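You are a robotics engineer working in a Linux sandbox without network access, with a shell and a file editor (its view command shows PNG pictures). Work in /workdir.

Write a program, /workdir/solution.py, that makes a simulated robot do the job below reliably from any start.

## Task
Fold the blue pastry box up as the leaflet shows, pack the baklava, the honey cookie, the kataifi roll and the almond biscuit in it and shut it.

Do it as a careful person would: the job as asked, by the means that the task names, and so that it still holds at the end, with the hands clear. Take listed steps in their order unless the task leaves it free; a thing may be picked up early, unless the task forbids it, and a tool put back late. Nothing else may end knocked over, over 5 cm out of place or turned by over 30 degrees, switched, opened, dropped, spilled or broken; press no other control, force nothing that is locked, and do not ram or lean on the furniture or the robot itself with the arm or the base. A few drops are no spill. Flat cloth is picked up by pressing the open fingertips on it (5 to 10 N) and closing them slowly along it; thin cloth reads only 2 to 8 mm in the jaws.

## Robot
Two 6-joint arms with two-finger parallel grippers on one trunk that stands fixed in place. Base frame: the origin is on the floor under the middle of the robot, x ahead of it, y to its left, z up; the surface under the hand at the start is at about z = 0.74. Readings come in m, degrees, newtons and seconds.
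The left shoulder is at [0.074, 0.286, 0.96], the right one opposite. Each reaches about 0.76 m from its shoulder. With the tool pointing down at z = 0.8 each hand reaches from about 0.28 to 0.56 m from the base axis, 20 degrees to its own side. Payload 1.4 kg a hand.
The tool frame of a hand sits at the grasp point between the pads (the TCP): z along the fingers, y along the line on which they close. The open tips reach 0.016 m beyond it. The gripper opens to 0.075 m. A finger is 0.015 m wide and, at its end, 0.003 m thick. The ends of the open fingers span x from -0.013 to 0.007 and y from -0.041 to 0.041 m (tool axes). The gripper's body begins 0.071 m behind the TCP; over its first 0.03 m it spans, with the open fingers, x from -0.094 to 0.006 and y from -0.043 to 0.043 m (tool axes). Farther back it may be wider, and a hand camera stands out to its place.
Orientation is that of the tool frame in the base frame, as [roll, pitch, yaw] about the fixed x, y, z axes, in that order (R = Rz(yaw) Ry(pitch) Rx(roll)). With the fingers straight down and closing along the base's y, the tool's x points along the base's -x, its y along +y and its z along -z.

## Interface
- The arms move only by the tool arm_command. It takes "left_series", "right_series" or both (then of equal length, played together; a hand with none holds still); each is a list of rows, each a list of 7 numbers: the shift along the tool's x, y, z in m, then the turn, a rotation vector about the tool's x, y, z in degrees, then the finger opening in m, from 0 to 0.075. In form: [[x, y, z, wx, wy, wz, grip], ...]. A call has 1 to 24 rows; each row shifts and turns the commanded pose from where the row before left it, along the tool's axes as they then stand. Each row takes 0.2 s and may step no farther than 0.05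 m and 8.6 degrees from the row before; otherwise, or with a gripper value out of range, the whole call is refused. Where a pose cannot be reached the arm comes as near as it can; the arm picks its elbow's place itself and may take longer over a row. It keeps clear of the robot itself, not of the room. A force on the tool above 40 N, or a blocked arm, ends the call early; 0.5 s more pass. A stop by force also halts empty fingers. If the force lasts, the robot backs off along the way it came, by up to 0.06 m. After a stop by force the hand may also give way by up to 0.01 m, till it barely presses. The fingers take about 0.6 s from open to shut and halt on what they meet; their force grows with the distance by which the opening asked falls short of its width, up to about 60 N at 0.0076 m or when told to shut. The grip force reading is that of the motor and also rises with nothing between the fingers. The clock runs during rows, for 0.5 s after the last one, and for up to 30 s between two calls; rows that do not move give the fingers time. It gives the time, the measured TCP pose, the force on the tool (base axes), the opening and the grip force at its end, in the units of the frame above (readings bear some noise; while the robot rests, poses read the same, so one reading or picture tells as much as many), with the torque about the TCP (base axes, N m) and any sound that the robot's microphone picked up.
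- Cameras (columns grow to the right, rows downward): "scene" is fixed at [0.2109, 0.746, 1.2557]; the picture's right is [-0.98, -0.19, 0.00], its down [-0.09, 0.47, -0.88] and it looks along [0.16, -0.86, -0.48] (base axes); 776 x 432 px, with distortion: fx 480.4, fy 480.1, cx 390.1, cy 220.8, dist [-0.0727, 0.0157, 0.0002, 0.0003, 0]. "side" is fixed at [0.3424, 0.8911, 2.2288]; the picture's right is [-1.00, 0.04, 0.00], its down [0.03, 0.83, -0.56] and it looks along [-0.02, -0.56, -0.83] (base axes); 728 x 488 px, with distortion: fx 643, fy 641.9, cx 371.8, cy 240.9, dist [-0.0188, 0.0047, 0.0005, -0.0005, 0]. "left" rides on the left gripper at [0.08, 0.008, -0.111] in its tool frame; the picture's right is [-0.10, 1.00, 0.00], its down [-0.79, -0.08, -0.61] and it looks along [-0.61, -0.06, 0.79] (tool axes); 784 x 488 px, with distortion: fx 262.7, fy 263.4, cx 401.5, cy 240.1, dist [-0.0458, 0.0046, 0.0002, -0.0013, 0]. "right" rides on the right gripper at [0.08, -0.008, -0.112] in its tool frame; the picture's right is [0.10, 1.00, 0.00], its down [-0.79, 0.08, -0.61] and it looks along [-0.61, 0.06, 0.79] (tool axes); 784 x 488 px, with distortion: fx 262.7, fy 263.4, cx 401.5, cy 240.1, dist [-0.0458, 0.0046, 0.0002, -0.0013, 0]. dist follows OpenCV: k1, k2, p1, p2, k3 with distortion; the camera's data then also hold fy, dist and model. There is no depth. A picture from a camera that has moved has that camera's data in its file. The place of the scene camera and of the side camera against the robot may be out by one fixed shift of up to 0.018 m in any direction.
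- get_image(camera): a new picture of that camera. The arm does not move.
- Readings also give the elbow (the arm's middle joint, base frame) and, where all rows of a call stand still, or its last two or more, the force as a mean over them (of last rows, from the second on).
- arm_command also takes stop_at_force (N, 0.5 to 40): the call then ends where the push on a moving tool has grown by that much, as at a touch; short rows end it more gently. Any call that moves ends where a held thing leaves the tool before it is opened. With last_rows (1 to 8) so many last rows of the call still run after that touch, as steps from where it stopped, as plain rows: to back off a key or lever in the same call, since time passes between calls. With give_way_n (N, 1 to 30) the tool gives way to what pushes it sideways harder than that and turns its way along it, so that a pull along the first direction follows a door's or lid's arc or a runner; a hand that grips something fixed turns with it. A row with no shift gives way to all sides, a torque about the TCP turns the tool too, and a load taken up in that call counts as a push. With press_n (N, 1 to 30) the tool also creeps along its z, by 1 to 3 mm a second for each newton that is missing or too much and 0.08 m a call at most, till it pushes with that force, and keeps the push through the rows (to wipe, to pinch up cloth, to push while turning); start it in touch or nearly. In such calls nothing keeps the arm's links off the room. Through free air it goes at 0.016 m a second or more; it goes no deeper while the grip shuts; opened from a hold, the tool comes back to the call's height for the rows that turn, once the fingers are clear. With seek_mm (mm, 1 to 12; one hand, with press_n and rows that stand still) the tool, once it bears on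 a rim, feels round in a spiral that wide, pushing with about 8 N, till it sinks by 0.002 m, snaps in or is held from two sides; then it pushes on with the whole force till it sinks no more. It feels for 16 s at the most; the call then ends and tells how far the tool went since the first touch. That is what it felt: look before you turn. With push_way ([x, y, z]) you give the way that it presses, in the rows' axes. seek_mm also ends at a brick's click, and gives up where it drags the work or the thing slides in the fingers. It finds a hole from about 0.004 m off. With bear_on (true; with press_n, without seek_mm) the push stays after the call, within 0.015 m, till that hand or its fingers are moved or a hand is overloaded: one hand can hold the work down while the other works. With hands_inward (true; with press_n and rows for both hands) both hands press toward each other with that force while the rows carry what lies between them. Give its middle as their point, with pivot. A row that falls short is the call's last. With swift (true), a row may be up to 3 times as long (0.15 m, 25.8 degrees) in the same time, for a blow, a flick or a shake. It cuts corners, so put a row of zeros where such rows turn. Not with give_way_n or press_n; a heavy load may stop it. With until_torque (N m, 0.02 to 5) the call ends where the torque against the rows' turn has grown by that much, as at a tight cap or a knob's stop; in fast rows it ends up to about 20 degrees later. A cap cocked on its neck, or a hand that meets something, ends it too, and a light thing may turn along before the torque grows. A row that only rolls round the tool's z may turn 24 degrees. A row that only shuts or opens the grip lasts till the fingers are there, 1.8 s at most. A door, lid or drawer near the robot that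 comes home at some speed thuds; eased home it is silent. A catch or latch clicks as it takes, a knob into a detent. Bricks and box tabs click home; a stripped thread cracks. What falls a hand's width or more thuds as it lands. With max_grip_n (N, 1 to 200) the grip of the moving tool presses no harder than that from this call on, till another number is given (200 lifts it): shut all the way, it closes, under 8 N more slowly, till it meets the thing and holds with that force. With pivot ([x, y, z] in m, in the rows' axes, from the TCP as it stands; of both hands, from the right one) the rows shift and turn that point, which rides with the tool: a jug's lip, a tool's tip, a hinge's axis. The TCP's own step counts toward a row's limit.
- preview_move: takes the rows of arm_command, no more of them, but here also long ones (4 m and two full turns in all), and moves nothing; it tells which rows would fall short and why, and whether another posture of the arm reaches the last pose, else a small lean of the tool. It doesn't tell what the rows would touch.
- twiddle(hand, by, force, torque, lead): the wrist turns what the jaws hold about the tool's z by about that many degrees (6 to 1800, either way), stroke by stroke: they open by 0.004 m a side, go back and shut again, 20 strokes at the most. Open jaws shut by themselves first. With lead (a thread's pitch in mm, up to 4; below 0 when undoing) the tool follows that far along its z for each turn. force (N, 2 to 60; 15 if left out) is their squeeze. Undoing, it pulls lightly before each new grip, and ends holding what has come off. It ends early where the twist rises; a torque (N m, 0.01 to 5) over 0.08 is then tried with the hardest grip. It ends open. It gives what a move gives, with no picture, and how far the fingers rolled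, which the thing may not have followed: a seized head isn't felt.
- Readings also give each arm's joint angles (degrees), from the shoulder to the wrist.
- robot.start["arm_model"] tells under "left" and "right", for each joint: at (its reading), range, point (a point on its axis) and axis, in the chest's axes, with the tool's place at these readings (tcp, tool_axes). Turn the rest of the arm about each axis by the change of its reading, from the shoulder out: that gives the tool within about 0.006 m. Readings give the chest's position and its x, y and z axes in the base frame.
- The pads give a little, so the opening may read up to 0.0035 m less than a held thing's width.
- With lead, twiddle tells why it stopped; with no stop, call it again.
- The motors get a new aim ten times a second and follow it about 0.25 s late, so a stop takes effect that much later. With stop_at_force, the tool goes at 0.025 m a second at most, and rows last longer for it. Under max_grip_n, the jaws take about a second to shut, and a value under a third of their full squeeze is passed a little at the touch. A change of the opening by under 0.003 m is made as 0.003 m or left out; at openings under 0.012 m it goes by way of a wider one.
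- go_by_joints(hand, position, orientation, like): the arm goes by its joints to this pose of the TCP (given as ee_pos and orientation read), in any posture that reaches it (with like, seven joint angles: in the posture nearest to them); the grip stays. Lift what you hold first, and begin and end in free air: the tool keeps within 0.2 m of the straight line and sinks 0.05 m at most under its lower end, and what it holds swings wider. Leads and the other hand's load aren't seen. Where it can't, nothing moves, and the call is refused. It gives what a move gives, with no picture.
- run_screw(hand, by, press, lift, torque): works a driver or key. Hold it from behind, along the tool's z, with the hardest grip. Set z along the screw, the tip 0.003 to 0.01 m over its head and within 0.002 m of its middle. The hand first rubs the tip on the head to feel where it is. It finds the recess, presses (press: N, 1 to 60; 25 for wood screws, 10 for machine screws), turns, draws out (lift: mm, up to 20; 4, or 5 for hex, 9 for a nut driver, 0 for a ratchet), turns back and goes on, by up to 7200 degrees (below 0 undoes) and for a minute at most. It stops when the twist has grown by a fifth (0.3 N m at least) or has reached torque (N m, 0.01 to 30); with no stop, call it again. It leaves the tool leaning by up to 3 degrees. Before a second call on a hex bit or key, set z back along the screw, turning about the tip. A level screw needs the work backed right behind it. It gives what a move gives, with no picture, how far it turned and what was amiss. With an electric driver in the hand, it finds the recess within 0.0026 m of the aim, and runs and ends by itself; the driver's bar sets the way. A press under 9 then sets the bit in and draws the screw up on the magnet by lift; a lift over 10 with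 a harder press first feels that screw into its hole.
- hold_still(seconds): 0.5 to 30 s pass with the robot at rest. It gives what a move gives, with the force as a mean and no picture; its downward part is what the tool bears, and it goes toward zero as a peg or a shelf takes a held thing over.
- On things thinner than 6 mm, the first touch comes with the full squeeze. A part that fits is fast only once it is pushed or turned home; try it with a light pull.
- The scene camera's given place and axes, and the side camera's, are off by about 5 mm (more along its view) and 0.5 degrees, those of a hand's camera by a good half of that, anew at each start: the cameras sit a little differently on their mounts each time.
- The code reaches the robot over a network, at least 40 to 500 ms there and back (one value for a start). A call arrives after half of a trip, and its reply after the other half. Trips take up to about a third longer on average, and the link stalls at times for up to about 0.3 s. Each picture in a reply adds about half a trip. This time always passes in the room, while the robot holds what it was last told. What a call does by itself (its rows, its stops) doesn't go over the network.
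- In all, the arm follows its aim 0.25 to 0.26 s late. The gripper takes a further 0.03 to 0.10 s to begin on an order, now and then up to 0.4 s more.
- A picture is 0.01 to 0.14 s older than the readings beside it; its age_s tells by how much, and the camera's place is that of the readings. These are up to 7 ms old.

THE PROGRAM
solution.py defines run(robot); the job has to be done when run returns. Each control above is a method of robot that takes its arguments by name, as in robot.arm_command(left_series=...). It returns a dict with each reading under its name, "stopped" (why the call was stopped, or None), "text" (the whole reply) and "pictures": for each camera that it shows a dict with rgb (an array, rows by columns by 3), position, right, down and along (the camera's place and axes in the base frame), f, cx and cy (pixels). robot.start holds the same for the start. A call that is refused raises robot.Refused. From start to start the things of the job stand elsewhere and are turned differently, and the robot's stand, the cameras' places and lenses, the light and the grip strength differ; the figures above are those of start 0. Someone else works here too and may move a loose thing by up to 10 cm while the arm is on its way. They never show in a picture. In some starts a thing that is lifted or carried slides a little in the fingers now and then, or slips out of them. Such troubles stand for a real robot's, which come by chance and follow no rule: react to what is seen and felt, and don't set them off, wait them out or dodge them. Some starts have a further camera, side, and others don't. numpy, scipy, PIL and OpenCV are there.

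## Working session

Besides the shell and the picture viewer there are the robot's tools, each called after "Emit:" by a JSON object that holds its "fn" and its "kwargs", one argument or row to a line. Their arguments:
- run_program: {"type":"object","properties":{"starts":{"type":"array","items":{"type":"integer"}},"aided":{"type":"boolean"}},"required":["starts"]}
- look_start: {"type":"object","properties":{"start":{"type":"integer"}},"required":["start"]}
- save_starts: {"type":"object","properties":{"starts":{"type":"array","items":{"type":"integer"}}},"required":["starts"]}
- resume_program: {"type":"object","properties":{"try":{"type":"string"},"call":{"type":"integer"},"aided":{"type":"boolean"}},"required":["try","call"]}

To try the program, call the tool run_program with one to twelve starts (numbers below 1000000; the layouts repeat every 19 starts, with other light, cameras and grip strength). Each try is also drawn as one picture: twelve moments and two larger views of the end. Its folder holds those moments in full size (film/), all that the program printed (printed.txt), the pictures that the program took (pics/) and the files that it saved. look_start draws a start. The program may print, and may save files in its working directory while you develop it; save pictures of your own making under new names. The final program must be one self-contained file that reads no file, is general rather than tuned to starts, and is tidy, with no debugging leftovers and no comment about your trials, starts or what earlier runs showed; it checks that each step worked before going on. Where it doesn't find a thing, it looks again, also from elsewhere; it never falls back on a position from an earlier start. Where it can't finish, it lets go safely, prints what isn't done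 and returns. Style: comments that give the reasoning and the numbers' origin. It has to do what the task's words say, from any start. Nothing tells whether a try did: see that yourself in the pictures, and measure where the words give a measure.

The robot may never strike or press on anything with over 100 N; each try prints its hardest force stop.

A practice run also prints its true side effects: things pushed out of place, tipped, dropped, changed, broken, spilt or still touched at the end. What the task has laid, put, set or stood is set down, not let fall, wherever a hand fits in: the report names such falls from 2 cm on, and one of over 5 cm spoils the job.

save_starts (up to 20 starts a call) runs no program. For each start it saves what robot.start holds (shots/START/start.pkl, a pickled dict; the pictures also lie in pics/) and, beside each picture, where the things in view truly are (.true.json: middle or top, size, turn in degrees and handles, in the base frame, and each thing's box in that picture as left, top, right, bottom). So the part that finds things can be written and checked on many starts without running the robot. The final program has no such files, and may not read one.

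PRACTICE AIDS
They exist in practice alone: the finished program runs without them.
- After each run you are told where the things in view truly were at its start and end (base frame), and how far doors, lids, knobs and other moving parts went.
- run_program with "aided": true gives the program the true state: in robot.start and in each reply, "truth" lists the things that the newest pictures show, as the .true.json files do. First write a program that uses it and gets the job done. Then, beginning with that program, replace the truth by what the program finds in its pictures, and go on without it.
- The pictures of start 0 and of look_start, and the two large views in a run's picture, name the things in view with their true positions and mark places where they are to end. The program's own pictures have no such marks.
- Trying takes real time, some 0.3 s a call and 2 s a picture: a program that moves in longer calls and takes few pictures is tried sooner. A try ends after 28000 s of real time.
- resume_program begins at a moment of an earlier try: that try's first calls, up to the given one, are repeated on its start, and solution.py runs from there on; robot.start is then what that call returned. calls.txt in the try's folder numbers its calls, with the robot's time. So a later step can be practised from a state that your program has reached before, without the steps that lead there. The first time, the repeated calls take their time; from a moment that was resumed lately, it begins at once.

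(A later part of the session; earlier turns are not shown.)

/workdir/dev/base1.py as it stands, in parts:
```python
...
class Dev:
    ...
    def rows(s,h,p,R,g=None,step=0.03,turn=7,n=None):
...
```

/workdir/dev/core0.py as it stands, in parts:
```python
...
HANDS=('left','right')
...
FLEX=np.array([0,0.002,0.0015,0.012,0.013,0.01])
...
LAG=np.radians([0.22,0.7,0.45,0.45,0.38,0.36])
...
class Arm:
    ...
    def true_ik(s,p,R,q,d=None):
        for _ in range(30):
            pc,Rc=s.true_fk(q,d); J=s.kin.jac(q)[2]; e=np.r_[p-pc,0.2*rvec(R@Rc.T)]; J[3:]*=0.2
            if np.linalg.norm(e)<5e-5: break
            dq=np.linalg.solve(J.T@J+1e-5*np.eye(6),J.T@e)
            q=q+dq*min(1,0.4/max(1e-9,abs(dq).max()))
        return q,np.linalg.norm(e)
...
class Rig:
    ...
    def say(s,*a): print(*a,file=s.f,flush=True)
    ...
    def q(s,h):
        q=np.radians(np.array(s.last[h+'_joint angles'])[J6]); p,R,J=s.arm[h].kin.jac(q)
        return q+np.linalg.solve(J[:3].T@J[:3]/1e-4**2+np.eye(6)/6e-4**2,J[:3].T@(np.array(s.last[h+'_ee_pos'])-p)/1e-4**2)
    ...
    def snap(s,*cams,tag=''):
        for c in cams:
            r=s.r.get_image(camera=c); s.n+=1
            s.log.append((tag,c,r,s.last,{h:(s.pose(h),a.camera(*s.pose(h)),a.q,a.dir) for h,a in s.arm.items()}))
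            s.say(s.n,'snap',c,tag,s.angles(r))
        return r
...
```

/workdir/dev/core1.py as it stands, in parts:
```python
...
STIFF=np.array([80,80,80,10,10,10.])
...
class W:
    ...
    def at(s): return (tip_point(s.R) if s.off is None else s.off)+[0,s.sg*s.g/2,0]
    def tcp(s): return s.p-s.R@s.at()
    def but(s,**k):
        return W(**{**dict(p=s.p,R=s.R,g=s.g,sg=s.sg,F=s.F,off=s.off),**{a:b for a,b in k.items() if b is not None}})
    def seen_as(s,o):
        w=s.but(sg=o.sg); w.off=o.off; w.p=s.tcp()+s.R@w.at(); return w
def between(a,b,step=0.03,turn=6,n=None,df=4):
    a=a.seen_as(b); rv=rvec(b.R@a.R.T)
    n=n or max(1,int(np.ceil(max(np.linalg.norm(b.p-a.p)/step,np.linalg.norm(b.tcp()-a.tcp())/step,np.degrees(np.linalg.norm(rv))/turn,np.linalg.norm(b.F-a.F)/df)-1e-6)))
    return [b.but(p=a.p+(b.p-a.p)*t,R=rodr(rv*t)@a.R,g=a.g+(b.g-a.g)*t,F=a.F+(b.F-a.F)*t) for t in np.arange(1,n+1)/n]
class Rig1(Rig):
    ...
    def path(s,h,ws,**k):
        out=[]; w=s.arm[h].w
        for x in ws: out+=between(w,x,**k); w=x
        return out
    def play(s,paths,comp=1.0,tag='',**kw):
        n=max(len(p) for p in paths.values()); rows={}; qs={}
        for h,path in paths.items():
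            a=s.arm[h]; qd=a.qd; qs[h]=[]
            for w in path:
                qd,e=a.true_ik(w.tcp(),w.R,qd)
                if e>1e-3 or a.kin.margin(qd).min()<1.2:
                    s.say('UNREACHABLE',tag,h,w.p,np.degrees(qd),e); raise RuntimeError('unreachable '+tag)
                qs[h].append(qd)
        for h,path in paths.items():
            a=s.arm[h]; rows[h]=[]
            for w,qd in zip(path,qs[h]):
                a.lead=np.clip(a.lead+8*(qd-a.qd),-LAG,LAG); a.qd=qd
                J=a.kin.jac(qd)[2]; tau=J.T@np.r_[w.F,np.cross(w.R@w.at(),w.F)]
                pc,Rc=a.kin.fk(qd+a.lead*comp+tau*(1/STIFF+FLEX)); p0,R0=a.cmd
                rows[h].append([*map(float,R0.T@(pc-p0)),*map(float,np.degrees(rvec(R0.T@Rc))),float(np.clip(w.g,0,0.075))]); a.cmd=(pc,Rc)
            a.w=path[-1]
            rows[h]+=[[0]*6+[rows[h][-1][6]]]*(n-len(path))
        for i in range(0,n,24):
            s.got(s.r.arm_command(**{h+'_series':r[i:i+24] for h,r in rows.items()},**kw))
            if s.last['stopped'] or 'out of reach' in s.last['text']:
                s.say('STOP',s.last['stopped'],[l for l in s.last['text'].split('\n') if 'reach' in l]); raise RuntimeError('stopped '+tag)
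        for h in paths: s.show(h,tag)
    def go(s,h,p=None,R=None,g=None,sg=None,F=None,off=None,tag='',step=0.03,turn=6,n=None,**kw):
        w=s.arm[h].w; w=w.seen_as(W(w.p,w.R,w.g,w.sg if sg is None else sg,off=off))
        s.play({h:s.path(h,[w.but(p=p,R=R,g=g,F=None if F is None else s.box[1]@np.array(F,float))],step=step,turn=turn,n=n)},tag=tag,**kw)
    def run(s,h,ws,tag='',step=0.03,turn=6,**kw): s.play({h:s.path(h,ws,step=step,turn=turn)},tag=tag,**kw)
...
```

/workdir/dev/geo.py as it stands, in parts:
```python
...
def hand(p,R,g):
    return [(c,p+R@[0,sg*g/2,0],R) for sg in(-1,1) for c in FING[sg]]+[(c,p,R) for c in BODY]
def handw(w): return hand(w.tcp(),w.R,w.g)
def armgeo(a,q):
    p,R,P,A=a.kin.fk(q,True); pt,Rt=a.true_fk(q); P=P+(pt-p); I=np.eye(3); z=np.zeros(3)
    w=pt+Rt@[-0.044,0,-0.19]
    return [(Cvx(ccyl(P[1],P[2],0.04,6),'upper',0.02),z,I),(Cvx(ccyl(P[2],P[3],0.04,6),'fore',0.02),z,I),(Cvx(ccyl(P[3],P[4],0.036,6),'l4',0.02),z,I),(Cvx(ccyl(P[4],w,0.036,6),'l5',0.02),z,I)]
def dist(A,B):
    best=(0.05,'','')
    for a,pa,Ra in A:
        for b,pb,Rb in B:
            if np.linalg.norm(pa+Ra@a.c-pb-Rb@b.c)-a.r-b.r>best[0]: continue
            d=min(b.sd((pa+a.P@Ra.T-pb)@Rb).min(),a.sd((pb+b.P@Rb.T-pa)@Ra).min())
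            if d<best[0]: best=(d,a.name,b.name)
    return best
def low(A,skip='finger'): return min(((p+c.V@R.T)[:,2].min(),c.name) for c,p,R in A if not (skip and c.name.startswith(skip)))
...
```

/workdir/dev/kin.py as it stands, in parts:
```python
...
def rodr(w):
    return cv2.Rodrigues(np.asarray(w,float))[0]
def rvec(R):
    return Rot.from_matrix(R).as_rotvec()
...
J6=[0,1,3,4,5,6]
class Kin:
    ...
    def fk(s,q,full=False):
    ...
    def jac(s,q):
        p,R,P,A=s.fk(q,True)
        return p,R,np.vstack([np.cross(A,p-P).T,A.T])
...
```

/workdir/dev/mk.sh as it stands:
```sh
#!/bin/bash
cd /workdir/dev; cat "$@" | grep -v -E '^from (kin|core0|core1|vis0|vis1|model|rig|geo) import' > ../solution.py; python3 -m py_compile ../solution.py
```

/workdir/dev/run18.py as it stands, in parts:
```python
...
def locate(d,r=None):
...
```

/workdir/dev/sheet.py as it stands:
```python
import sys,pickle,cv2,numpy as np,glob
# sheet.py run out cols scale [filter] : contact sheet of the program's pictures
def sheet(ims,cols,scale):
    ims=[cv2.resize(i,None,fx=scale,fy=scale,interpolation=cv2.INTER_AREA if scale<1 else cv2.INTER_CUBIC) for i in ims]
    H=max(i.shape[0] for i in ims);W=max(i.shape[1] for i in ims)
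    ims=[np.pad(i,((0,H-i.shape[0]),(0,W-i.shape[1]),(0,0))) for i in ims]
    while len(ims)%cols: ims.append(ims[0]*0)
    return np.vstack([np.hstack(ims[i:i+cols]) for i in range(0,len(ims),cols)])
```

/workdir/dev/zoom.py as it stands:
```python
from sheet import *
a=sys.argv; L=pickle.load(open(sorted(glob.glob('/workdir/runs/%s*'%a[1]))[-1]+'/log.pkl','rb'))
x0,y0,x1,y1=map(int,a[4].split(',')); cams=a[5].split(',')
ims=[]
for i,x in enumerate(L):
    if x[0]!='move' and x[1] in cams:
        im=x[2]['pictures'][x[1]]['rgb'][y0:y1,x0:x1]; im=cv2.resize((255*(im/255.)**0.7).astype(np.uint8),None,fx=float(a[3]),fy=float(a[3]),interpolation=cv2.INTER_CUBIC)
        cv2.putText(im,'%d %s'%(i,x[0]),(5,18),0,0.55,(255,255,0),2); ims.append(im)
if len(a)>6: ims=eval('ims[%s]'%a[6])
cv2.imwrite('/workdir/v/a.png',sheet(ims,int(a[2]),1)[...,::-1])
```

View /workdir/v/a.png

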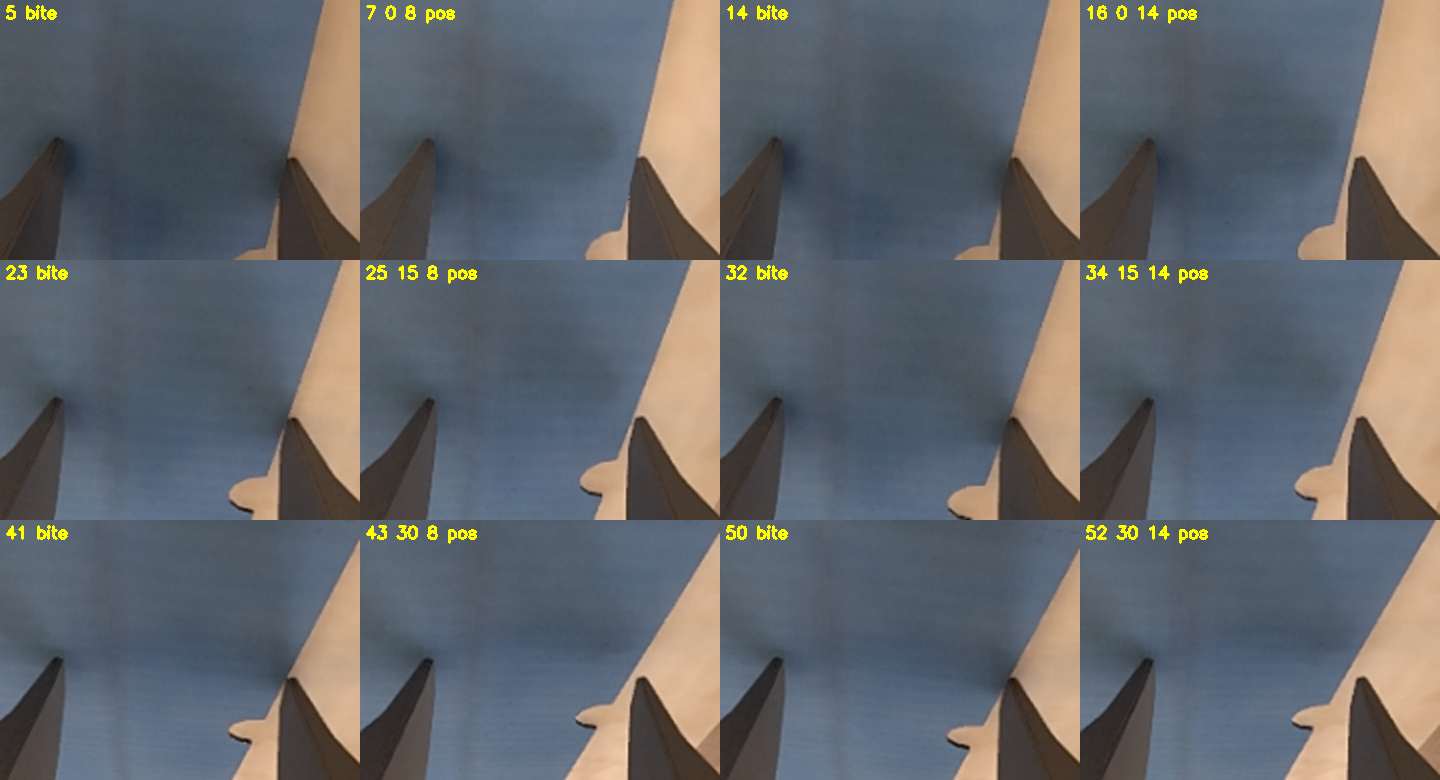

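```bash
cd /workdir/dev; cat > e14.py <<'E'
def body(d):
    B,T,Wp=d.B,d.T,d.W
    h='right'; G=0.075; U=0.03
    for pitch,r0,r1,N,bite in ((0,4,12,6,6),(0,4,4,6,6),(0,0,0,6,6),(0,8,16,6,6),(0,4,12,6,3),(0,4,12,6,10),(20,4,12,6,6),(20,4,12,6,3),(20,0,8,6,6),(20,12,20,6,6),(0,20,28,6,6),(0,35,40,6,6)):
        locate(d); d.say('---',pitch,r0,r1,N,bite)
        d.play({'left':d.path('left',[Wp((U,0.13,0.02),(-90,35),0),Wp((U,0.13,0.002),(-90,35),0),Wp((U,0.13,0.002),(-90,35),0,0,(0,0,-15))]),
                h:d.path(h,[Wp((U,-0.109,0.02),(90,pitch,-r0),G,1),Wp((U,-0.109,0.0),(90,pitch,-r0),G,1),Wp((U,-0.109,0.0),(90,pitch,-r0),G,1,(0,0,-N))])},tag='press')
        d.play({'left':between(d.arm['left'].w,Wp((U,0.124,0.002),(-90,35),0,0,(0,-6-bite,-15)),n=4),h:between(d.arm[h].w,d.arm[h].w.but(F=d.box[1]@[0,bite/2,-N]),n=4)},tag='drag')
        locate(d,d.snap(h,tag='bite'))
        d.play({'left':between(d.arm['left'].w,d.arm['left'].w.but(F=d.box[1]@[0,-bite,-15]),n=4),
                h:[Wp((U,-0.103,z),(90,pitch,-r0-(r1-r0)*t),G,1,(0,bite,-f)) for z,t,f in ((0,0,N/2),(0,0.3,0),(0.004,0.6,0),(0.009,1,0))]},tag='lift')
        d.snap(h,tag='%d %d %d'%(pitch,r0,bite))
        d.play({'left':d.path('left',[Wp((U,0.13,0.002),(-90,35),0,0,(0,0,-10)),Wp((U,0.135,0.002),(-90,35),0,0,(0,5,-10)),Wp((U,0.135,0.002),(-90,35),0),Wp((U,0.135,0.02),(-90,35),0)]),h:d.path(h,[Wp((U,-0.12,0.02),(90,pitch,-r0),G,1)])})
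        d.last=d.last|{'truth':d.snap(h)['truth']}; d.log.pop()
E
./mk.sh kin.py core0.py core1.py run18.py e14.py
```

```text
(no output)
```

Emit:
{"fn": "run_program", "kwargs": {
  "starts": [18],
  "aided": true
}}

```text
start 18: the program ran to its end; ended at 0 s after 0 calls; force stops 0; side effects: none; picture: runs/020_start18/film.png
truly, at the start (base frame, m): blue pastry box middle [0.408, -0.043, 0.741], turned -97.0 degrees; baklava middle [0.404, 0.317, 0.759], turned -5.0 degrees; blue pastry box inside top [0.412, -0.043, 0.742], turned -97.0 degrees; honey cookie middle [0.416, 0.392, 0.759], turned -12.0 degrees; kataifi roll middle [0.54, -0.393, 0.759], turned -2.0 degrees; almond biscuit middle [0.536, -0.318, 0.759], turned 5.0 degrees; blue pastry box right front ear middle [0.316, -0.153, 0.741], turned to -0.0 degrees (shut 90.0, open 0.0); blue pastry box right outer wall middle [0.392, -0.168, 0.741], turned to 0.0 degrees (shut 90.0, open 0.0); blue pastry box front wall middle [0.331, -0.033, 0.741], turned to 0.0 degrees (shut 90.0, open 0.0); blue pastry box right wall top middle [0.388, -0.195, 0.741], turned to 0.0 degrees (shut 90.0, open 0.0); blue pastry box left front ear middle [0.348, 0.088, 0.741], turned to -0.0 degrees (shut 90.0, open 0.0); blue pastry box right inner wall middle [0.385, -0.221, 0.741], turned to 0.0 degrees (shut 90.0, open 0.0); blue pastry box right back ear middle [0.469, -0.173, 0.741], turned to 0.0 degrees (shut 90.0, open 0.0); blue pastry box left outer wall middle [0.424, 0.082, 0.741], turned to 0.0 degrees (shut 90.0, open 0.0); blue pastry box left wall top middle [0.428, 0.109, 0.741], turned to 0.0 degrees (shut 90.0, open 0.0); blue pastry box back wall middle [0.486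, -0.053, 0.741], turned to -0.0 degrees (shut 90.0, open 0.0)
truly, at the end (base frame, m): blue pastry box middle [0.408, -0.043, 0.741], turned -97.0 degrees; baklava middle [0.404, 0.317, 0.759], turned -5.0 degrees; blue pastry box inside top [0.412, -0.043, 0.742], turned -97.0 degrees; honey cookie middle [0.416, 0.392, 0.759], turned -12.0 degrees; kataifi roll middle [0.54, -0.393, 0.759], turned -2.0 degrees; almond biscuit middle [0.536, -0.318, 0.759], turned 5.0 degrees; blue pastry box right front ear middle [0.316, -0.153, 0.741], turned to -0.0 degrees (shut 90.0, open 0.0); blue pastry box right outer wall middle [0.392, -0.168, 0.741], turned to 0.0 degrees (shut 90.0, open 0.0); blue pastry box front wall middle [0.331, -0.033, 0.741], turned to 0.0 degrees (shut 90.0, open 0.0); blue pastry box right wall top middle [0.388, -0.195, 0.741], turned to 0.0 degrees (shut 90.0, open 0.0); blue pastry box left front ear middle [0.348, 0.088, 0.741], turned to -0.0 degrees (shut 90.0, open 0.0); blue pastry box right inner wall middle [0.385, -0.221, 0.741], turned to 0.0 degrees (shut 90.0, open 0.0); blue pastry box right back ear middle [0.469, -0.173, 0.741], turned to 0.0 degrees (shut 90.0, open 0.0); blue pastry box left outer wall middle [0.424, 0.082, 0.741], turned to 0.0 degrees (shut 90.0, open 0.0); blue pastry box left wall top middle [0.428, 0.109, 0.741], turned to 0.0 degrees (shut 90.0, open 0.0); blue pastry box back wall middle [0.486, -0.053, 0.741], turned to -0.0 degrees (shut 90.0, open 0.0)
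truly, parts that move: blue pastry box right front ear turns from 90 (shut) to 0 (open) degrees: -0 at the start, -0 to -0 on the way, -0 at the end; blue pastry box right outer wall turns from 90 (shut) to 0 (open) degrees: 0 at the start, 0 to 0 on the way, 0 at the end; blue pastry box front wall turns from 90 (shut) to 0 (open) degrees: 0 at the start, 0 to 0 on the way, 0 at the end; blue pastry box right wall top turns from 90 (shut) to 0 (open) degrees: 0 at the start, 0 to 0 on the way, 0 at the end; blue pastry box left front ear turns from 90 (shut) to 0 (open) degrees: -0 at the start, -0 to -0 on the way, -0 at the end; blue pastry box right inner wall turns from 90 (shut) to 0 (open) degrees: 0 at the start, 0 to 0 on the way, 0 at the end; blue pastry box right back ear turns from 90 (shut) to 0 (open) degrees: 0 at the start, 0 to 0 on the way, 0 at the end; blue pastry box left outer wall turns from 90 (shut) to 0 (open) degrees: 0 at the start, 0 to 0 on the way, 0 at the end
unreachable press
```

```bash
cd /workdir/dev; grep -E 'drag|lift|---|STOP|UNR' ../runs/020*/log.txt | grep -v snap; python3 zoom.py 020 6 1.6 400,130,550,260 right
```

```text
--- 0 4 12 6 6
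UNREACHABLE press left [ 0.5009 -0.0707  0.7844] [ 34.7835  74.2656  28.6751  62.2159  63.8826 -48.6393] 0.011844160777886274Traceback (most recent call last):
  File "/workdir/dev/zoom.py", line 10, in <module>
    cv2.imwrite('/workdir/v/a.png',sheet(ims,int(a[2]),1)[...,::-1])
                                   ~~~~~^^^^^^^^^^^^^^^^^
  File "/workdir/dev/sheet.py", line 5, in sheet
    H=max(i.shape[0] for i in ims);W=max(i.shape[1] for i in ims)
ValueError: max() iterable argument is empty
```

```bash
cd /workdir/dev; cat > dry.py <<'E'
"""dry run of ../solution.py on a robot that follows its commands exactly"""
import sys,os,json,importlib.util
from geo import *
class Fake:
    def __init__(s,n):
        s.start=pickle.load(open('/workdir/shots/%d/start.pkl'%n,'rb')); s.start['truth']=json.load(open('/workdir/shots/%d/pics/000_side.true.json'%n))['things']
        s.st=dict(s.start); s.kin={h:Kin(s.start,h) for h in HANDS}; s.q={h:np.radians(np.array(s.start[h+'_joint angles'])[J6]) for h in HANDS}
    def arm_command(s,**k):
        for h in HANDS:
            for r in k.get(h+'_series',[]):
                if np.linalg.norm(r[:3])>0.05 or np.linalg.norm(r[3:6])>8.6 and np.linalg.norm(r[3:5])>1e-6: print('ROW TOO LONG',h,np.round(r,3))
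        return s.st|{'text':'','stopped':None}
    def get_image(s,camera): return s.st|{'pictures':{}}
    def hold_still(s,seconds): return s.st
spec=importlib.util.spec_from_file_location('sol','/workdir/solution.py'); m=importlib.util.module_from_spec(spec); spec.loader.exec_module(m)
os.makedirs('/tmp/dry',exist_ok=True); os.chdir('/tmp/dry')
orig=m.Rig1.play
def play(s,paths,tag='',**k):
    w={h:s.arm[h].w for h in HANDS}; n=max(map(len,paths.values())); worst=(1,); lo=(9,); q={h:s.arm[h].qd for h in HANDS}
    for i in sorted(set(range(0,n,2))|{n-1}):
        for h in paths: w[h]=paths[h][min(i,len(paths[h])-1)]; q[h]=s.arm[h].true_ik(w[h].tcp(),w[h].R,q[h])[0]
        G={h:handw(w[h])+armgeo(s.arm[h],q[h]) for h in HANDS}; worst=min(worst,dist(*G.values())); lo=min(lo,*(low(g) for g in G.values()))
    if worst[0]<0.012 or lo[0]<0.752: print('call',s.n+1,tag,'hands',worst,'lowest',lo)
    orig(s,paths,tag=tag,**k)
m.Rig1.play=play
m.run(Fake(int(sys.argv[1]) if len(sys.argv)>1 else 18)); os.system('grep UNREACH log.txt'); print('dry run over')
E
sed -i 's/,0.13,/,0.075,/g; s/,0.124,/,0.069,/; s/,0.135,/,0.078,/g; s/(U,0.0\([67]\)/(U-0.005,0.0\1/g; s/U=0.03/U=0.02/; s/(-90,35)/(-80,35)/g' e14.py; ./mk.sh kin.py core0.py core1.py run18.py e14.py; python3 dry.py
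```

```text
call 1 press hands (np.float64(-0.019334830811873753), 'motor', 'l4') lowest (np.float64(0.7810492044558298), 'cam')
call 2 drag hands (np.float64(0.00776019434009434), 'fore', 'l4') lowest (np.float64(0.7810492044558298), 'cam')
call 4 lift hands (np.float64(0.006155919776832247), 'fore', 'l4') lowest (np.float64(0.7810492044558298), 'cam')
call 6  hands (np.float64(0.006816448693712174), 'fore', 'l4') lowest (np.float64(0.7810492044558298), 'cam')
ROW TOO LONG right [ 0.009  0.027  0.002 -9.717  2.133 -1.164  0.075]
ROW TOO LONG right [ 0.007  0.026 -0.003 -8.469  1.503 -0.048  0.075]
call 8 press hands (np.float64(0.008995530015174169), 'fore', 'l4') lowest (np.float64(0.7810492044558298), 'cam')
call 9 drag hands (np.float64(0.00776019434009656), 'fore', 'l4') lowest (np.float64(0.7810492044558298), 'cam')
call 11 lift hands (np.float64(0.0027339740171193894), 'fore', 'l4') lowest (np.float64(0.7810492044558298), 'cam')
call 13  hands (np.float64(0.005012227316779416), 'fore', 'l4') lowest (np.float64(0.7810492044558298), 'cam')
call 15 press hands (np.float64(0.00253837634059928), 'fore', 'l4') lowest (np.float64(0.7810492044558298), 'cam')
call 16 drag hands (np.float64(0.0018271956147635215), 'fore', 'l4') lowest (np.float64(0.7810492044558298), 'cam')
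call 18 lift hands (np.float64(-0.0027760121289018835), 'fore', 'l4') lowest (np.float64(0.7810492044558298), 'cam')
call 20  hands (np.float64(-0.000401232168254273), 'fore', 'l4') lowest (np.float64(0.7810492044558298), 'cam')
ROW TOO LONG right [ 0.005  0.021 -0.006 -8.836  0.906 -1.077  0.075]
ROW TOO LONG right [ 0.011  0.029  0.002 -9.012  2.478 -0.439  0.075]
call 29 press hands (np.float64(0.00900833305673221), 'fore', 'l4') lowest (np.float64(0.7810492044558298), 'cam')
call 30 drag hands (np.float64(0.00776019434009656), 'fore', 'l4') lowest (np.float64(0.7810492044558298), 'cam')
call 32 lift hands (np.float64(0.006155919779777114), 'fore', 'l4') lowest (np.float64(0.7810492044558298), 'cam')
call 34  hands (np.float64(0.006816448693712451), 'fore', 'l4') lowest (np.float64(0.7810492044558298), 'cam')
call 36 press hands (np.float64(0.008995530015174391), 'fore', 'l4') lowest (np.float64(0.7810492044558298), 'cam')
call 37 drag hands (np.float64(0.007760194340096893), 'fore', 'l4') lowest (np.float64(0.7810492044558298), 'cam')
call 39 lift hands (np.float64(0.006155919778706415), 'fore', 'l4') lowest (np.float64(0.7810492044558298), 'cam')
call 41  hands (np.float64(0.0061913740523316385), 'fore', 'l4') lowest (np.float64(0.7810492044558298), 'cam')
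ROW TOO LONG right [ 0.008  0.025  0.    -8.483  1.471 -1.481  0.075]
ROW TOO LONG right [ 0.005  0.025 -0.005 -9.381  1.35  -0.009  0.075]
ROW TOO LONG right [ 0.013  0.033  0.001 -9.654  2.732  1.133  0.075]
ROW TOO LONG right [  0.011   0.03    0.001 -10.234   2.286   0.418   0.075]
ROW TOO LONG right [ 0.009  0.031 -0.002 -9.132  1.892  1.307  0.075]
ROW TOO LONG right [ 0.005  0.022 -0.006 -9.044  1.264 -0.595  0.075]
ROW TOO LONG right [ 0.008  0.027 -0.006 -8.739  1.696  0.358  0.075]
dry run over
```

```bash
cd /workdir/dev; python3 - <<'E'
s=open('core1.py').read()
a=s.index("        for h,path in paths.items():\n            a=s.arm[h]; rows[h]=[]"); b=s.index("        for i in range(0,n,24):")
s=s[:a]+'''        cmds={}
        for h,path in paths.items():
            a=s.arm[h]; cmds[h]=[(*a.cmd,a.w.g)]
            for w,qd in zip(path,qs[h]):
                a.lead=np.clip(a.lead+8*(qd-a.qd),-LAG,LAG); a.qd=qd
                J=a.kin.jac(qd)[2]; tau=J.T@np.r_[w.F,np.cross(w.R@w.at(),w.F)]
                cmds[h].append((*a.kin.fk(qd+a.lead*comp+tau*(1/STIFF+FLEX)),w.g))
            a.w=path[-1]; a.cmd=cmds[h][-1][:2]; cmds[h]+=[cmds[h][-1]]*(n-len(path)); rows[h]=[]
        for i in range(n):
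            st={h:(c[i][1].T@(c[i+1][0]-c[i][0]),rvec(c[i][1].T@c[i+1][1])) for h,c in cmds.items()}
            m=int(max(max(np.linalg.norm(dp)/0.049,np.linalg.norm(rv)/np.radians(8.5)) for dp,rv in st.values()))+1
            for h,(dp,rv) in st.items():
                g0,g1=cmds[h][i][2],cmds[h][i+1][2]
                rows[h]+=[[*map(float,rodr(-rv*j/m)@dp/m),*map(float,np.degrees(rv/m)),float(np.clip(g0+(g1-g0)*(j+1)/m,0,0.075))] for j in range(m)]
        n=len(rows[h])
'''+s[b:]
open('core1.py','w').write(s)
E
sed -i 's/(-80,35)/(-90,40)/g; s/U-0.005/U-0.02/g; s/^    for pitch,r0/    d.go(h,B(0.08,-0.09,0.1),T(90,20))\n    for pitch,r0/' e14.py; ./mk.sh kin.py core0.py core1.py run18.py e14.py; python3 dry.py
```

```text
call 2 press hands (np.float64(-0.029282966758879536), 'finger-1_2', 'l4') lowest (np.float64(0.7677414698520502), 'cam')
dry run over
```

```bash
cd /workdir/dev; sed -i "s/^    d.go(h,B(0.08,-0.09,0.1),T(90,20))/    d.go(h,B(0.08,-0.09,0.1),T(90,20)); d.go('left',B(-0.08,0.075,0.1),T(-90,40))/" e14.py; ./mk.sh kin.py core0.py core1.py run18.py e14.py; python3 dry.py
```

```text
dry run over
```

Emit:
{"fn": "run_program", "kwargs": {
  "starts": [18],
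  "aided": true
}}

```text
start 18: the program ran to its end; ended at 11 s after 4 calls; force stops 0; side effects: sweet box back is still touched; picture: runs/021_start18/film.png
truly, at the start (base frame, m): blue pastry box middle [0.408, -0.043, 0.741], turned -97.0 degrees; baklava middle [0.404, 0.317, 0.759], turned -5.0 degrees; blue pastry box inside top [0.412, -0.043, 0.742], turned -97.0 degrees; honey cookie middle [0.416, 0.392, 0.759], turned -12.0 degrees; kataifi roll middle [0.54, -0.393, 0.759], turned -2.0 degrees; almond biscuit middle [0.536, -0.318, 0.759], turned 5.0 degrees; blue pastry box right front ear middle [0.316, -0.153, 0.741], turned to -0.0 degrees (shut 90.0, open 0.0); blue pastry box right outer wall middle [0.392, -0.168, 0.741], turned to 0.0 degrees (shut 90.0, open 0.0); blue pastry box front wall middle [0.331, -0.033, 0.741], turned to 0.0 degrees (shut 90.0, open 0.0); blue pastry box right wall top middle [0.388, -0.195, 0.741], turned to 0.0 degrees (shut 90.0, open 0.0); blue pastry box left front ear middle [0.348, 0.088, 0.741], turned to -0.0 degrees (shut 90.0, open 0.0); blue pastry box right inner wall middle [0.385, -0.221, 0.741], turned to 0.0 degrees (shut 90.0, open 0.0); blue pastry box right back ear middle [0.469, -0.173, 0.741], turned to 0.0 degrees (shut 90.0, open 0.0); blue pastry box left outer wall middle [0.424, 0.082, 0.741], turned to 0.0 degrees (shut 90.0, open 0.0); blue pastry box left wall top middle [0.428, 0.109, 0.741], turned to 0.0 degrees (shut 90.0, open 0.0); blue pastry box back wall middle [0.486, -0.053, 0.741], turned to -0.0 degrees (shut 90.0, open 0.0)
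truly, at the end (base frame, m): blue pastry box middle [0.408, -0.043, 0.741], turned -97.0 degrees; baklava middle [0.404, 0.317, 0.759], turned -5.0 degrees; blue pastry box inside top [0.412, -0.043, 0.742], turned -97.0 degrees; honey cookie middle [0.416, 0.392, 0.759], turned -12.0 degrees; kataifi roll middle [0.54, -0.393, 0.759], turned -2.0 degrees; almond biscuit middle [0.536, -0.318, 0.759], turned 5.0 degrees; blue pastry box back wall middle [0.486, -0.053, 0.741], turned to 0.0 degrees (shut 90.0, open 0.0); blue pastry box front wall middle [0.331, -0.033, 0.741], turned to -0.0 degrees (shut 90.0, open 0.0); blue pastry box lid middle [0.563, -0.063, 0.741], turned to 0.0 degrees (shut 90.0, open 0.0); blue pastry box right front ear middle [0.316, -0.153, 0.741], turned to -0.0 degrees (shut 90.0, open 0.0); blue pastry box left back ear middle [0.5, 0.068, 0.741], turned to 0.1 degrees (shut 90.0, open 0.0); blue pastry box right outer wall middle [0.392, -0.168, 0.741], turned to 0.0 degrees (shut 90.0, open 0.0); blue pastry box right back ear middle [0.469, -0.173, 0.741], turned to 0.1 degrees (shut 90.0, open 0.0); blue pastry box left lid wing middle [0.579, 0.047, 0.741], turned to 0.1 degrees (shut 90.0, open 0.0); blue pastry box left outer wall middle [0.424, 0.082, 0.741], turned to 0.0 degrees (shut 90.0, open 0.0); blue pastry box left front ear middle [0.348, 0.088, 0.741], turned to -0.0 degrees (shut 90.0, open 0.0)
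truly, parts that move: blue pastry box right front ear turns from 90 (shut) to 0 (open) degrees: -0 at the start, -0 to -0 on the way, -0 at the end; blue pastry box right outer wall turns from 90 (shut) to 0 (open) degrees: 0 at the start, 0 to 0 on the way, 0 at the end; blue pastry box front wall turns from 90 (shut) to 0 (open) degrees: 0 at the start, 0 to 0 on the way, -0 at the end; blue pastry box right wall top turns from 90 (shut) to 0 (open) degrees: 0 at the start, 0 to 0 on the way, 0 at the end; blue pastry box left front ear turns from 90 (shut) to 0 (open) degrees: -0 at the start, -0 to -0 on the way, -0 at the end; blue pastry box right inner wall turns from 90 (shut) to 0 (open) degrees: 0 at the start, 0 to 0 on the way, 0 at the end; blue pastry box right back ear turns from 90 (shut) to 0 (open) degrees: 0 at the start, 0 to 0.1 on the way, 0.1 at the end; blue pastry box left outer wall turns from 90 (shut) to 0 (open) degrees: 0 at the start, 0 to 0 on the way, 0 at the end
stopped drag
```

```bash
cd /workdir/dev; grep -E 'drag|lift|---|STOP|UNR' ../runs/021*/log.txt | grep -v snap; python3 zoom.py 021 6 1.6 400,130,550,260 right
```

```text
--- 0 4 12 6 6
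STOP None ['left hand out of reach, approached as far as the arm can: row 2 (row 2: the arm would meet the other arm; short by 0.029 m and 6.0 degrees)', 'right hand out of reach, approached as far as the arm can: row 2 (row 2: the arm would meet the other arm; short by 0.006 m and 1.0 degrees)']Traceback (most recent call last):
  File "/workdir/dev/zoom.py", line 10, in <module>
    cv2.imwrite('/workdir/v/a.png',sheet(ims,int(a[2]),1)[...,::-1])
                                   ~~~~~^^^^^^^^^^^^^^^^^
  File "/workdir/dev/sheet.py", line 5, in sheet
    H=max(i.shape[0] for i in ims);W=max(i.shape[1] for i in ims)
ValueError: max() iterable argument is empty
```

```bash
cd /workdir/dev; python3 - <<'E'
s=open('dry.py').read()
s=s.replace("    orig(s,paths,tag=tag,**k)\n","    orig(s,paths,tag=tag,**k)\n    c=dist(*[hand(*a.cmd,a.w.g) for a in s.arm.values()])\n    if c[0]<0.015: print('call',s.n,tag,'commanded',c)\n")
open('dry.py','w').write(s)
E
python3 dry.py | head -5
cat > e14.py <<'E'
def body(d):
    B,T,Wp=d.B,d.T,d.W
    h='right'; G=0.075; U=0.05
    d.go(h,B(0.08,-0.09,0.1),T(90,20)); d.go('left',B(-0.08,0.02,0.1),T(-90,40))
    H=lambda v,z,F=(0,0,0): Wp((-0.075,0.0+v,z),(-90,40),G,0,F)
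    for pitch,r0,r1,N,bite in ((20,4,12,6,6),(20,4,4,6,6),(20,0,0,6,6),(20,8,16,6,6),(20,4,12,6,3),(20,4,12,6,9),(35,4,12,6,6),(20,-4,4,6,6),(20,14,20,6,6),(20,22,28,6,6),(20,35,40,6,6)):
        locate(d); d.say('---',pitch,r0,r1,N,bite)
        d.play({'left':d.path('left',[H(0,0.02),H(0,0.002),H(0,0.002,(0,0,-16))]),
                h:d.path(h,[Wp((U,-0.108,0.02),(90,pitch,-r0),G,1),Wp((U,-0.108,0.0),(90,pitch,-r0),G,1),Wp((U,-0.108,0.0),(90,pitch,-r0),G,1,(0,0,-N))])},tag='press')
        d.play({'left':between(d.arm['left'].w,H(-0.005,0.002,(0,-5-bite,-16)),n=4),h:between(d.arm[h].w,d.arm[h].w.but(F=d.box[1]@[0,bite/2,-N]),n=4)},tag='drag')
        locate(d,d.snap(h,tag='bite'))
        d.play({'left':between(d.arm['left'].w,d.arm['left'].w.but(F=d.box[1]@[0,-bite,-16]),n=4),
                h:[Wp((U,-0.103,z),(90,pitch,-r0-(r1-r0)*t),G,1,(0,bite,-f)) for z,t,f in ((0,0,N/2),(0,0.3,0),(0.004,0.6,0),(0.009,1,0))]},tag='lift')
        d.snap(h,tag='%d %d %d'%(pitch,r0,bite))
        d.play({'left':d.path('left',[H(0,0.002,(0,0,-10)),H(0.005,0.002,(0,5,-10)),H(0.005,0.002),H(0.005,0.02)]),h:d.path(h,[Wp((U,-0.12,0.02),(90,pitch,-r0),G,1)])})
        d.last=d.last|{'truth':d.snap(h)['truth']}; d.log.pop()
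E
./mk.sh kin.py core0.py core1.py run18.py e14.py; python3 dry.py
```

```text
call 4 drag commanded (np.float64(-0.02465337172668809), 'motor', 'finger-1_3')
call 6 lift commanded (np.float64(0.0028797661313135353), 'lump', 'finger-1_0')
call 11 drag commanded (np.float64(-0.025177103066741), 'motor', 'finger-1_3')
call 13 lift commanded (np.float64(-0.008413427936960385), 'motor', 'finger-1_3')
call 17 press commanded (np.float64(0.012724732569096502), 'body', 'finger-1_4')
call 2  hands (np.float64(0.01168793594803446), 'finger-1_3', 'finger-1_3') lowest (np.float64(0.8657414698520501), 'cam')
call 3 press hands (np.float64(0.006096295091448673), 'finger-1_3', 'finger-1_3') lowest (np.float64(0.7677414698520502), 'cam')
call 4 drag hands (np.float64(0.006015167614919504), 'finger-1_3', 'finger-1_3') lowest (np.float64(0.7677414698520502), 'cam')
call 4 drag commanded (np.float64(0.012547102666104655), 'finger-1_3', 'finger1_3')
call 6 lift hands (np.float64(0.007311562451332965), 'body', 'finger-1_3') lowest (np.float64(0.7677414698520502), 'cam')
call 6 lift commanded (np.float64(0.013941811278261758), 'finger-1_3', 'finger1_3')
call 8  hands (np.float64(0.007395206855862714), 'finger-1_3', 'finger-1_3') lowest (np.float64(0.7677414698520502), 'cam')
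call 8  commanded (np.float64(0.0080597868002566), 'finger-1_3', 'finger-1_3')
call 10 press hands (np.float64(0.006096295091448673), 'finger-1_3', 'finger-1_3') lowest (np.float64(0.7677414698520502), 'cam')
call 11 drag hands (np.float64(0.006015167614919504), 'finger-1_3', 'finger-1_3') lowest (np.float64(0.7677414698520502), 'cam')
call 11 drag commanded (np.float64(0.012827058567292195), 'finger-1_3', 'finger1_3')
call 13 lift hands (np.float64(0.007311562451332965), 'body', 'finger-1_3') lowest (np.float64(0.7677414698520502), 'cam')
call 15  hands (np.float64(0.007395206855862726), 'finger-1_3', 'finger-1_3') lowest (np.float64(0.7677414698520502), 'cam')
call 15  commanded (np.float64(0.011487843385594417), 'finger-1_3', 'finger-1_3')
call 17 press hands (np.float64(0.005922287738500346), 'finger-1_3', 'finger-1_3') lowest (np.float64(0.7677414698520502), 'cam')
call 18 drag hands (np.float64(0.005922287738500346), 'finger-1_3', 'finger-1_3') lowest (np.float64(0.7677414698520502), 'cam')
call 18 drag commanded (np.float64(0.01270689693297848), 'finger-1_3', 'finger1_3')
call 20 lift hands (np.float64(0.007012824426889575), 'body', 'finger-1_3') lowest (np.float64(0.7677414698520502), 'cam')
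call 22  hands (np.float64(0.0069401811194202915), 'finger-1_3', 'finger-1_3') lowest (np.float64(0.7677414698520502), 'cam')
call 22  commanded (np.float64(0.007368236837877011), 'finger-1_3', 'finger-1_3')
call 24 press hands (np.float64(0.00746010883708605), 'finger-1_3', 'finger-1_3') lowest (np.float64(0.7677414698520502), 'cam')
call 25 drag hands (np.float64(0.008404546340565727), 'body', 'finger-1_3') lowest (np.float64(0.7677414698520502), 'cam')
call 27 lift hands (np.float64(0.008551299142619494), 'body', 'finger-1_3') lowest (np.float64(0.7677414698520502), 'cam')
call 27 lift commanded (np.float64(0.013635245706061404), 'finger-1_3', 'finger1_3')
call 31 press hands (np.float64(0.006096295091448673), 'finger-1_3', 'finger-1_3') lowest (np.float64(0.7677414698520502), 'cam')
call 32 drag hands (np.float64(0.006015167614919504), 'finger-1_3', 'finger-1_3') lowest (np.float64(0.7677414698520502), 'cam')
call 34 lift hands (np.float64(0.007311562451332965), 'body', 'finger-1_3') lowest (np.float64(0.7677414698520502), 'cam')
call 34 lift commanded (np.float64(0.012386301758992793), 'finger-1_3', 'finger1_3')
call 36  hands (np.float64(0.007395206855862714), 'finger-1_3', 'finger-1_3') lowest (np.float64(0.7677414698520502), 'cam')
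call 36  commanded (np.float64(0.008059786800158002), 'finger-1_3', 'finger-1_3')
call 38 press hands (np.float64(0.006096295091448673), 'finger-1_3', 'finger-1_3') lowest (np.float64(0.7677414698520502), 'cam')
call 39 drag hands (np.float64(0.006015167614919504), 'finger-1_3', 'finger-1_3') lowest (np.float64(0.7677414698520502), 'cam')
call 41 lift hands (np.float64(0.007311562451332965), 'body', 'finger-1_3') lowest (np.float64(0.7677414698520502), 'cam')
call 43  hands (np.float64(0.007395206855862714), 'finger-1_3', 'finger-1_3') lowest (np.float64(0.7677414698520502), 'cam')
call 43  commanded (np.float64(0.008672014451603439), 'finger-1_3', 'finger-1_3')
call 52 press hands (np.float64(0.008188186278565907), 'body', 'finger-1_3') lowest (np.float64(0.7677414698520502), 'cam')
call 53 drag hands (np.float64(0.010507909684982851), 'finger-1_3', 'finger-1_3') lowest (np.float64(0.7677414698520502), 'cam')
call 53 drag commanded (np.float64(0.012264966894926163), 'finger-1_3', 'finger1_3')
call 55 lift hands (np.float64(0.009301082041532335), 'body', 'finger-1_3') lowest (np.float64(0.7677414698520502), 'cam')
call 57  hands (np.float64(0.006046128456116288), 'finger-1_3', 'finger-1_3') lowest (np.float64(0.7677414698520502), 'cam')
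call 57  commanded (np.float64(0.008981905169670568), 'finger-1_3', 'finger-1_3')
call 59 press hands (np.float64(0.005562801865403881), 'finger-1_3', 'finger-1_3') lowest (np.float64(0.7677414698520502), 'cam')
call 60 drag hands (np.float64(0.011778292482382286), 'body', 'finger-1_3') lowest (np.float64(0.7677414698520502), 'cam')
call 62 lift hands (np.float64(0.011557129217666526), 'body', 'finger-1_3') lowest (np.float64(0.7677414698520502), 'cam')
call 62 lift commanded (np.float64(0.01272499757547401), 'finger-1_3', 'finger1_3')
call 76 lift commanded (np.float64(0.011273589398942827), 'finger-1_3', 'finger1_3')
dry run over
```

```bash
cd /workdir/dev; python3 - <<'E'
s=open('dry.py').read()
s=s.replace("    if worst[0]<0.012 or lo[0]<0.752: print('call',s.n+1,tag,'hands',worst,'lowest',lo)\n","    OUT['hands'].append((*worst,s.n+1,tag)); OUT['low'].append((lo[0]-0.74,lo[1],s.n+1,tag))\n")
s=s.replace("    if c[0]<0.015: print('call',s.n,tag,'commanded',c)\n","    OUT['cmd'].append((*c,s.n,tag))\n")
s=s.replace("orig=m.Rig1.play","OUT={'hands':[],'cmd':[],'low':[]}\norig=m.Rig1.play")
s+="for k,v in OUT.items(): print(k,*['%.0f %s;'%(x[0]*1e3,' '.join(map(str,x[1:]))) for x in sorted(v)[:4] if x[0]<0.025])\n"
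open('dry.py','w').write(s)
E
sed -i 's/-0.075,0.0+v/-0.088,0.0+v/; s/U=0.05/U=0.055/; s/B(-0.08,0.02,0.1)/B(-0.1,0.02,0.1)/' e14.py;./mk.sh kin.py core0.py core1.py run18.py e14.py; python3 dry.py
```

```text
dry run over
hands 10 finger-1_3 finger-1_3 57 ; 10 finger-1_3 finger-1_3 52 press; 11 finger-1_3 finger-1_3 53 drag; 14 finger-1_3 finger-1_3 18 drag;
cmd 10 finger-1_3 finger-1_3 57 ; 13 finger-1_3 finger1_3 69 lift; 13 finger-1_3 finger1_3 76 lift; 14 finger-1_3 finger1_3 27 lift;
low
```

Emit:
{"fn": "run_program", "kwargs": {
  "starts": [18],
  "aided": true
}}

```text
start 18: the program ran to its end; ended at 12 s after 4 calls; force stops 0; side effects: sweet box is still touched; picture: runs/022_start18/film.png
truly, at the start (base frame, m): blue pastry box middle [0.408, -0.043, 0.741], turned -97.0 degrees; baklava middle [0.404, 0.317, 0.759], turned -5.0 degrees; blue pastry box inside top [0.412, -0.043, 0.742], turned -97.0 degrees; honey cookie middle [0.416, 0.392, 0.759], turned -12.0 degrees; kataifi roll middle [0.54, -0.393, 0.759], turned -2.0 degrees; almond biscuit middle [0.536, -0.318, 0.759], turned 5.0 degrees; blue pastry box right front ear middle [0.316, -0.153, 0.741], turned to -0.0 degrees (shut 90.0, open 0.0); blue pastry box right outer wall middle [0.392, -0.168, 0.741], turned to 0.0 degrees (shut 90.0, open 0.0); blue pastry box front wall middle [0.331, -0.033, 0.741], turned to 0.0 degrees (shut 90.0, open 0.0); blue pastry box right wall top middle [0.388, -0.195, 0.741], turned to 0.0 degrees (shut 90.0, open 0.0); blue pastry box left front ear middle [0.348, 0.088, 0.741], turned to -0.0 degrees (shut 90.0, open 0.0); blue pastry box right inner wall middle [0.385, -0.221, 0.741], turned to 0.0 degrees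 (shut 90.0, open 0.0); blue pastry box right back ear middle [0.469, -0.173, 0.741], turned to 0.0 degrees (shut 90.0, open 0.0); blue pastry box left outer wall middle [0.424, 0.082, 0.741], turned to 0.0 degrees (shut 90.0, open 0.0); blue pastry box left wall top middle [0.428, 0.109, 0.741], turned to 0.0 degrees (shut 90.0, open 0.0); blue pastry box back wall middle [0.486, -0.053, 0.741], turned to -0.0 degrees (shut 90.0, open 0.0)
truly, at the end (base frame, m): blue pastry box middle [0.403, -0.043, 0.741], turned -97.0 degrees; baklava middle [0.404, 0.317, 0.759], turned -5.0 degrees; blue pastry box inside top [0.407, -0.044, 0.742], turned -97.0 degrees; honey cookie middle [0.416, 0.392, 0.759], turned -12.0 degrees; kataifi roll middle [0.54, -0.393, 0.759], turned -2.0 degrees; almond biscuit middle [0.536, -0.318, 0.759], turned 5.0 degrees; blue pastry box left outer wall middle [0.419, 0.082, 0.741], turned to 0.1 degrees (shut 90.0, open 0.0); blue pastry box left wall top middle [0.422, 0.109, 0.741], turned to -0.0 degrees (shut 90.0, open 0.0); blue pastry box front wall middle [0.326, -0.034, 0.741], turned to 0.2 degrees (shut 90.0, open 0.0); blue pastry box right front ear middle [0.312, -0.154, 0.741], turned to -0.0 degrees (shut 90.0, open 0.0); blue pastry box left front ear middle [0.342, 0.087, 0.741], turned to 0.0 degrees (shut 90.0, open 0.0); blue pastry box left back ear middle [0.495, 0.068, 0.741], turned to 0.1 degrees (shut 90.0, open 0.0); blue pastry box left inner wall middle [0.426, 0.136, 0.741], turned to -0.0 degrees (shut 90.0, open 0.0); blue pastry box right outer wall middle [0.388, -0.168, 0.741], turned to 0.1 degrees (shut 90.0, open 0.0); blue pastry box right wall top middle [0.384, -0.195, 0.741], turned to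 -0.0 degrees (shut 90.0, open 0.0); blue pastry box back wall middle [0.481, -0.053, 0.741], turned to 0.0 degrees (shut 90.0, open 0.0)
truly, parts that move: blue pastry box right front ear turns from 90 (shut) to 0 (open) degrees: -0 at the start, -0 to -0 on the way, -0 at the end; blue pastry box right outer wall turns from 90 (shut) to 0 (open) degrees: 0 at the start, 0 to 0.1 on the way, 0.1 at the end; blue pastry box front wall turns from 90 (shut) to 0 (open) degrees: 0 at the start, 0 to 0.2 on the way, 0.2 at the end; blue pastry box right wall top turns from 90 (shut) to 0 (open) degrees: 0 at the start, 0 to 0 on the way, -0 at the end; blue pastry box left front ear turns from 90 (shut) to 0 (open) degrees: -0 at the start, -0 to -0 on the way, 0 at the end; blue pastry box right inner wall turns from 90 (shut) to 0 (open) degrees: 0 at the start, 0 to 0 on the way, 0 at the end; blue pastry box right back ear turns from 90 (shut) to 0 (open) degrees: 0 at the start, 0 to 0 on the way, 0 at the end; blue pastry box left outer wall turns from 90 (shut) to 0 (open) degrees: 0 at the start, 0 to 0.1 on the way, 0.1 at the end
stopped drag
```

```bash
cd /workdir/dev; grep -E 'drag|lift r|---|STOP|UNR' ../runs/022*/log.txt | grep -v snap; python3 zoom.py 022 6 1.6 400,130,550,260 right
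```

```text
--- 20 4 12 6 6
STOP stopped in row 4 (left hand): the arm was blocked (hand on something outside); the commanded pose is now the measured one []Traceback (most recent call last):
  File "/workdir/dev/zoom.py", line 10, in <module>
    cv2.imwrite('/workdir/v/a.png',sheet(ims,int(a[2]),1)[...,::-1])
                                   ~~~~~^^^^^^^^^^^^^^^^^
  File "/workdir/dev/sheet.py", line 5, in sheet
    H=max(i.shape[0] for i in ims);W=max(i.shape[1] for i in ims)
ValueError: max() iterable argument is empty
```

```bash
cd /workdir/dev; cat > e13.py <<'E'
def body(d):
    B,T,Wp=d.B,d.T,d.W
    h='right'; G=0.075; U=0.04
    d.go('left',B(-0.25,0,0.15),T(-60,20))
    for pitch,N,dg,dr in ((0,8,4,5),(0,16,4,5),(0,24,4,5),(15,16,4,5),(30,16,4,5),(0,16,3.2,2.5),(0,16,4,8),(15,24,3.2,2.5),(7,12,5,8),(-10,16,4,5)):
        locate(d); d.say('---',pitch,N,dg,dr)
        d.go(h,B(U,-0.107,0.02),T(90,pitch,1),g=G,sg=1,max_grip_n=200); d.go(h,B(U,-0.107,0.0))
        d.go(h,F=(0,0,-N),sg=0,tag='press',n=4)
        path=[]; g=G; r=1
        for k in range(6):
            g-=dg*1e-3 if k>1 else 0.0035
            if k>1: r+=dr
            f=min(1,max(0,(k-0.5)/1.5)); vi=-0.032-(G-g)/2-max(0,G-g-0.007)/2
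            w=Wp((U,vi,0.0012),(90,pitch,r),g,-1,(0,0,-N)); path.append(w.seen_as(w.but(sg=-f)))
            if r>12: break
        d.play({h:path},tag='roll')
        d.snap(h,tag='%d %d %d %d'%(pitch,N,dg,dr))
        d.go(h,F=(0,0,0),g=G); d.go(h,B(U,-0.04,0.03)); d.last=d.last|{'truth':d.snap(h)['truth']}; d.log.pop()
E
./mk.sh kin.py core0.py core1.py run18.py e13.py; python3 dry.py
```

```text
dry run over
hands
cmd
low
```

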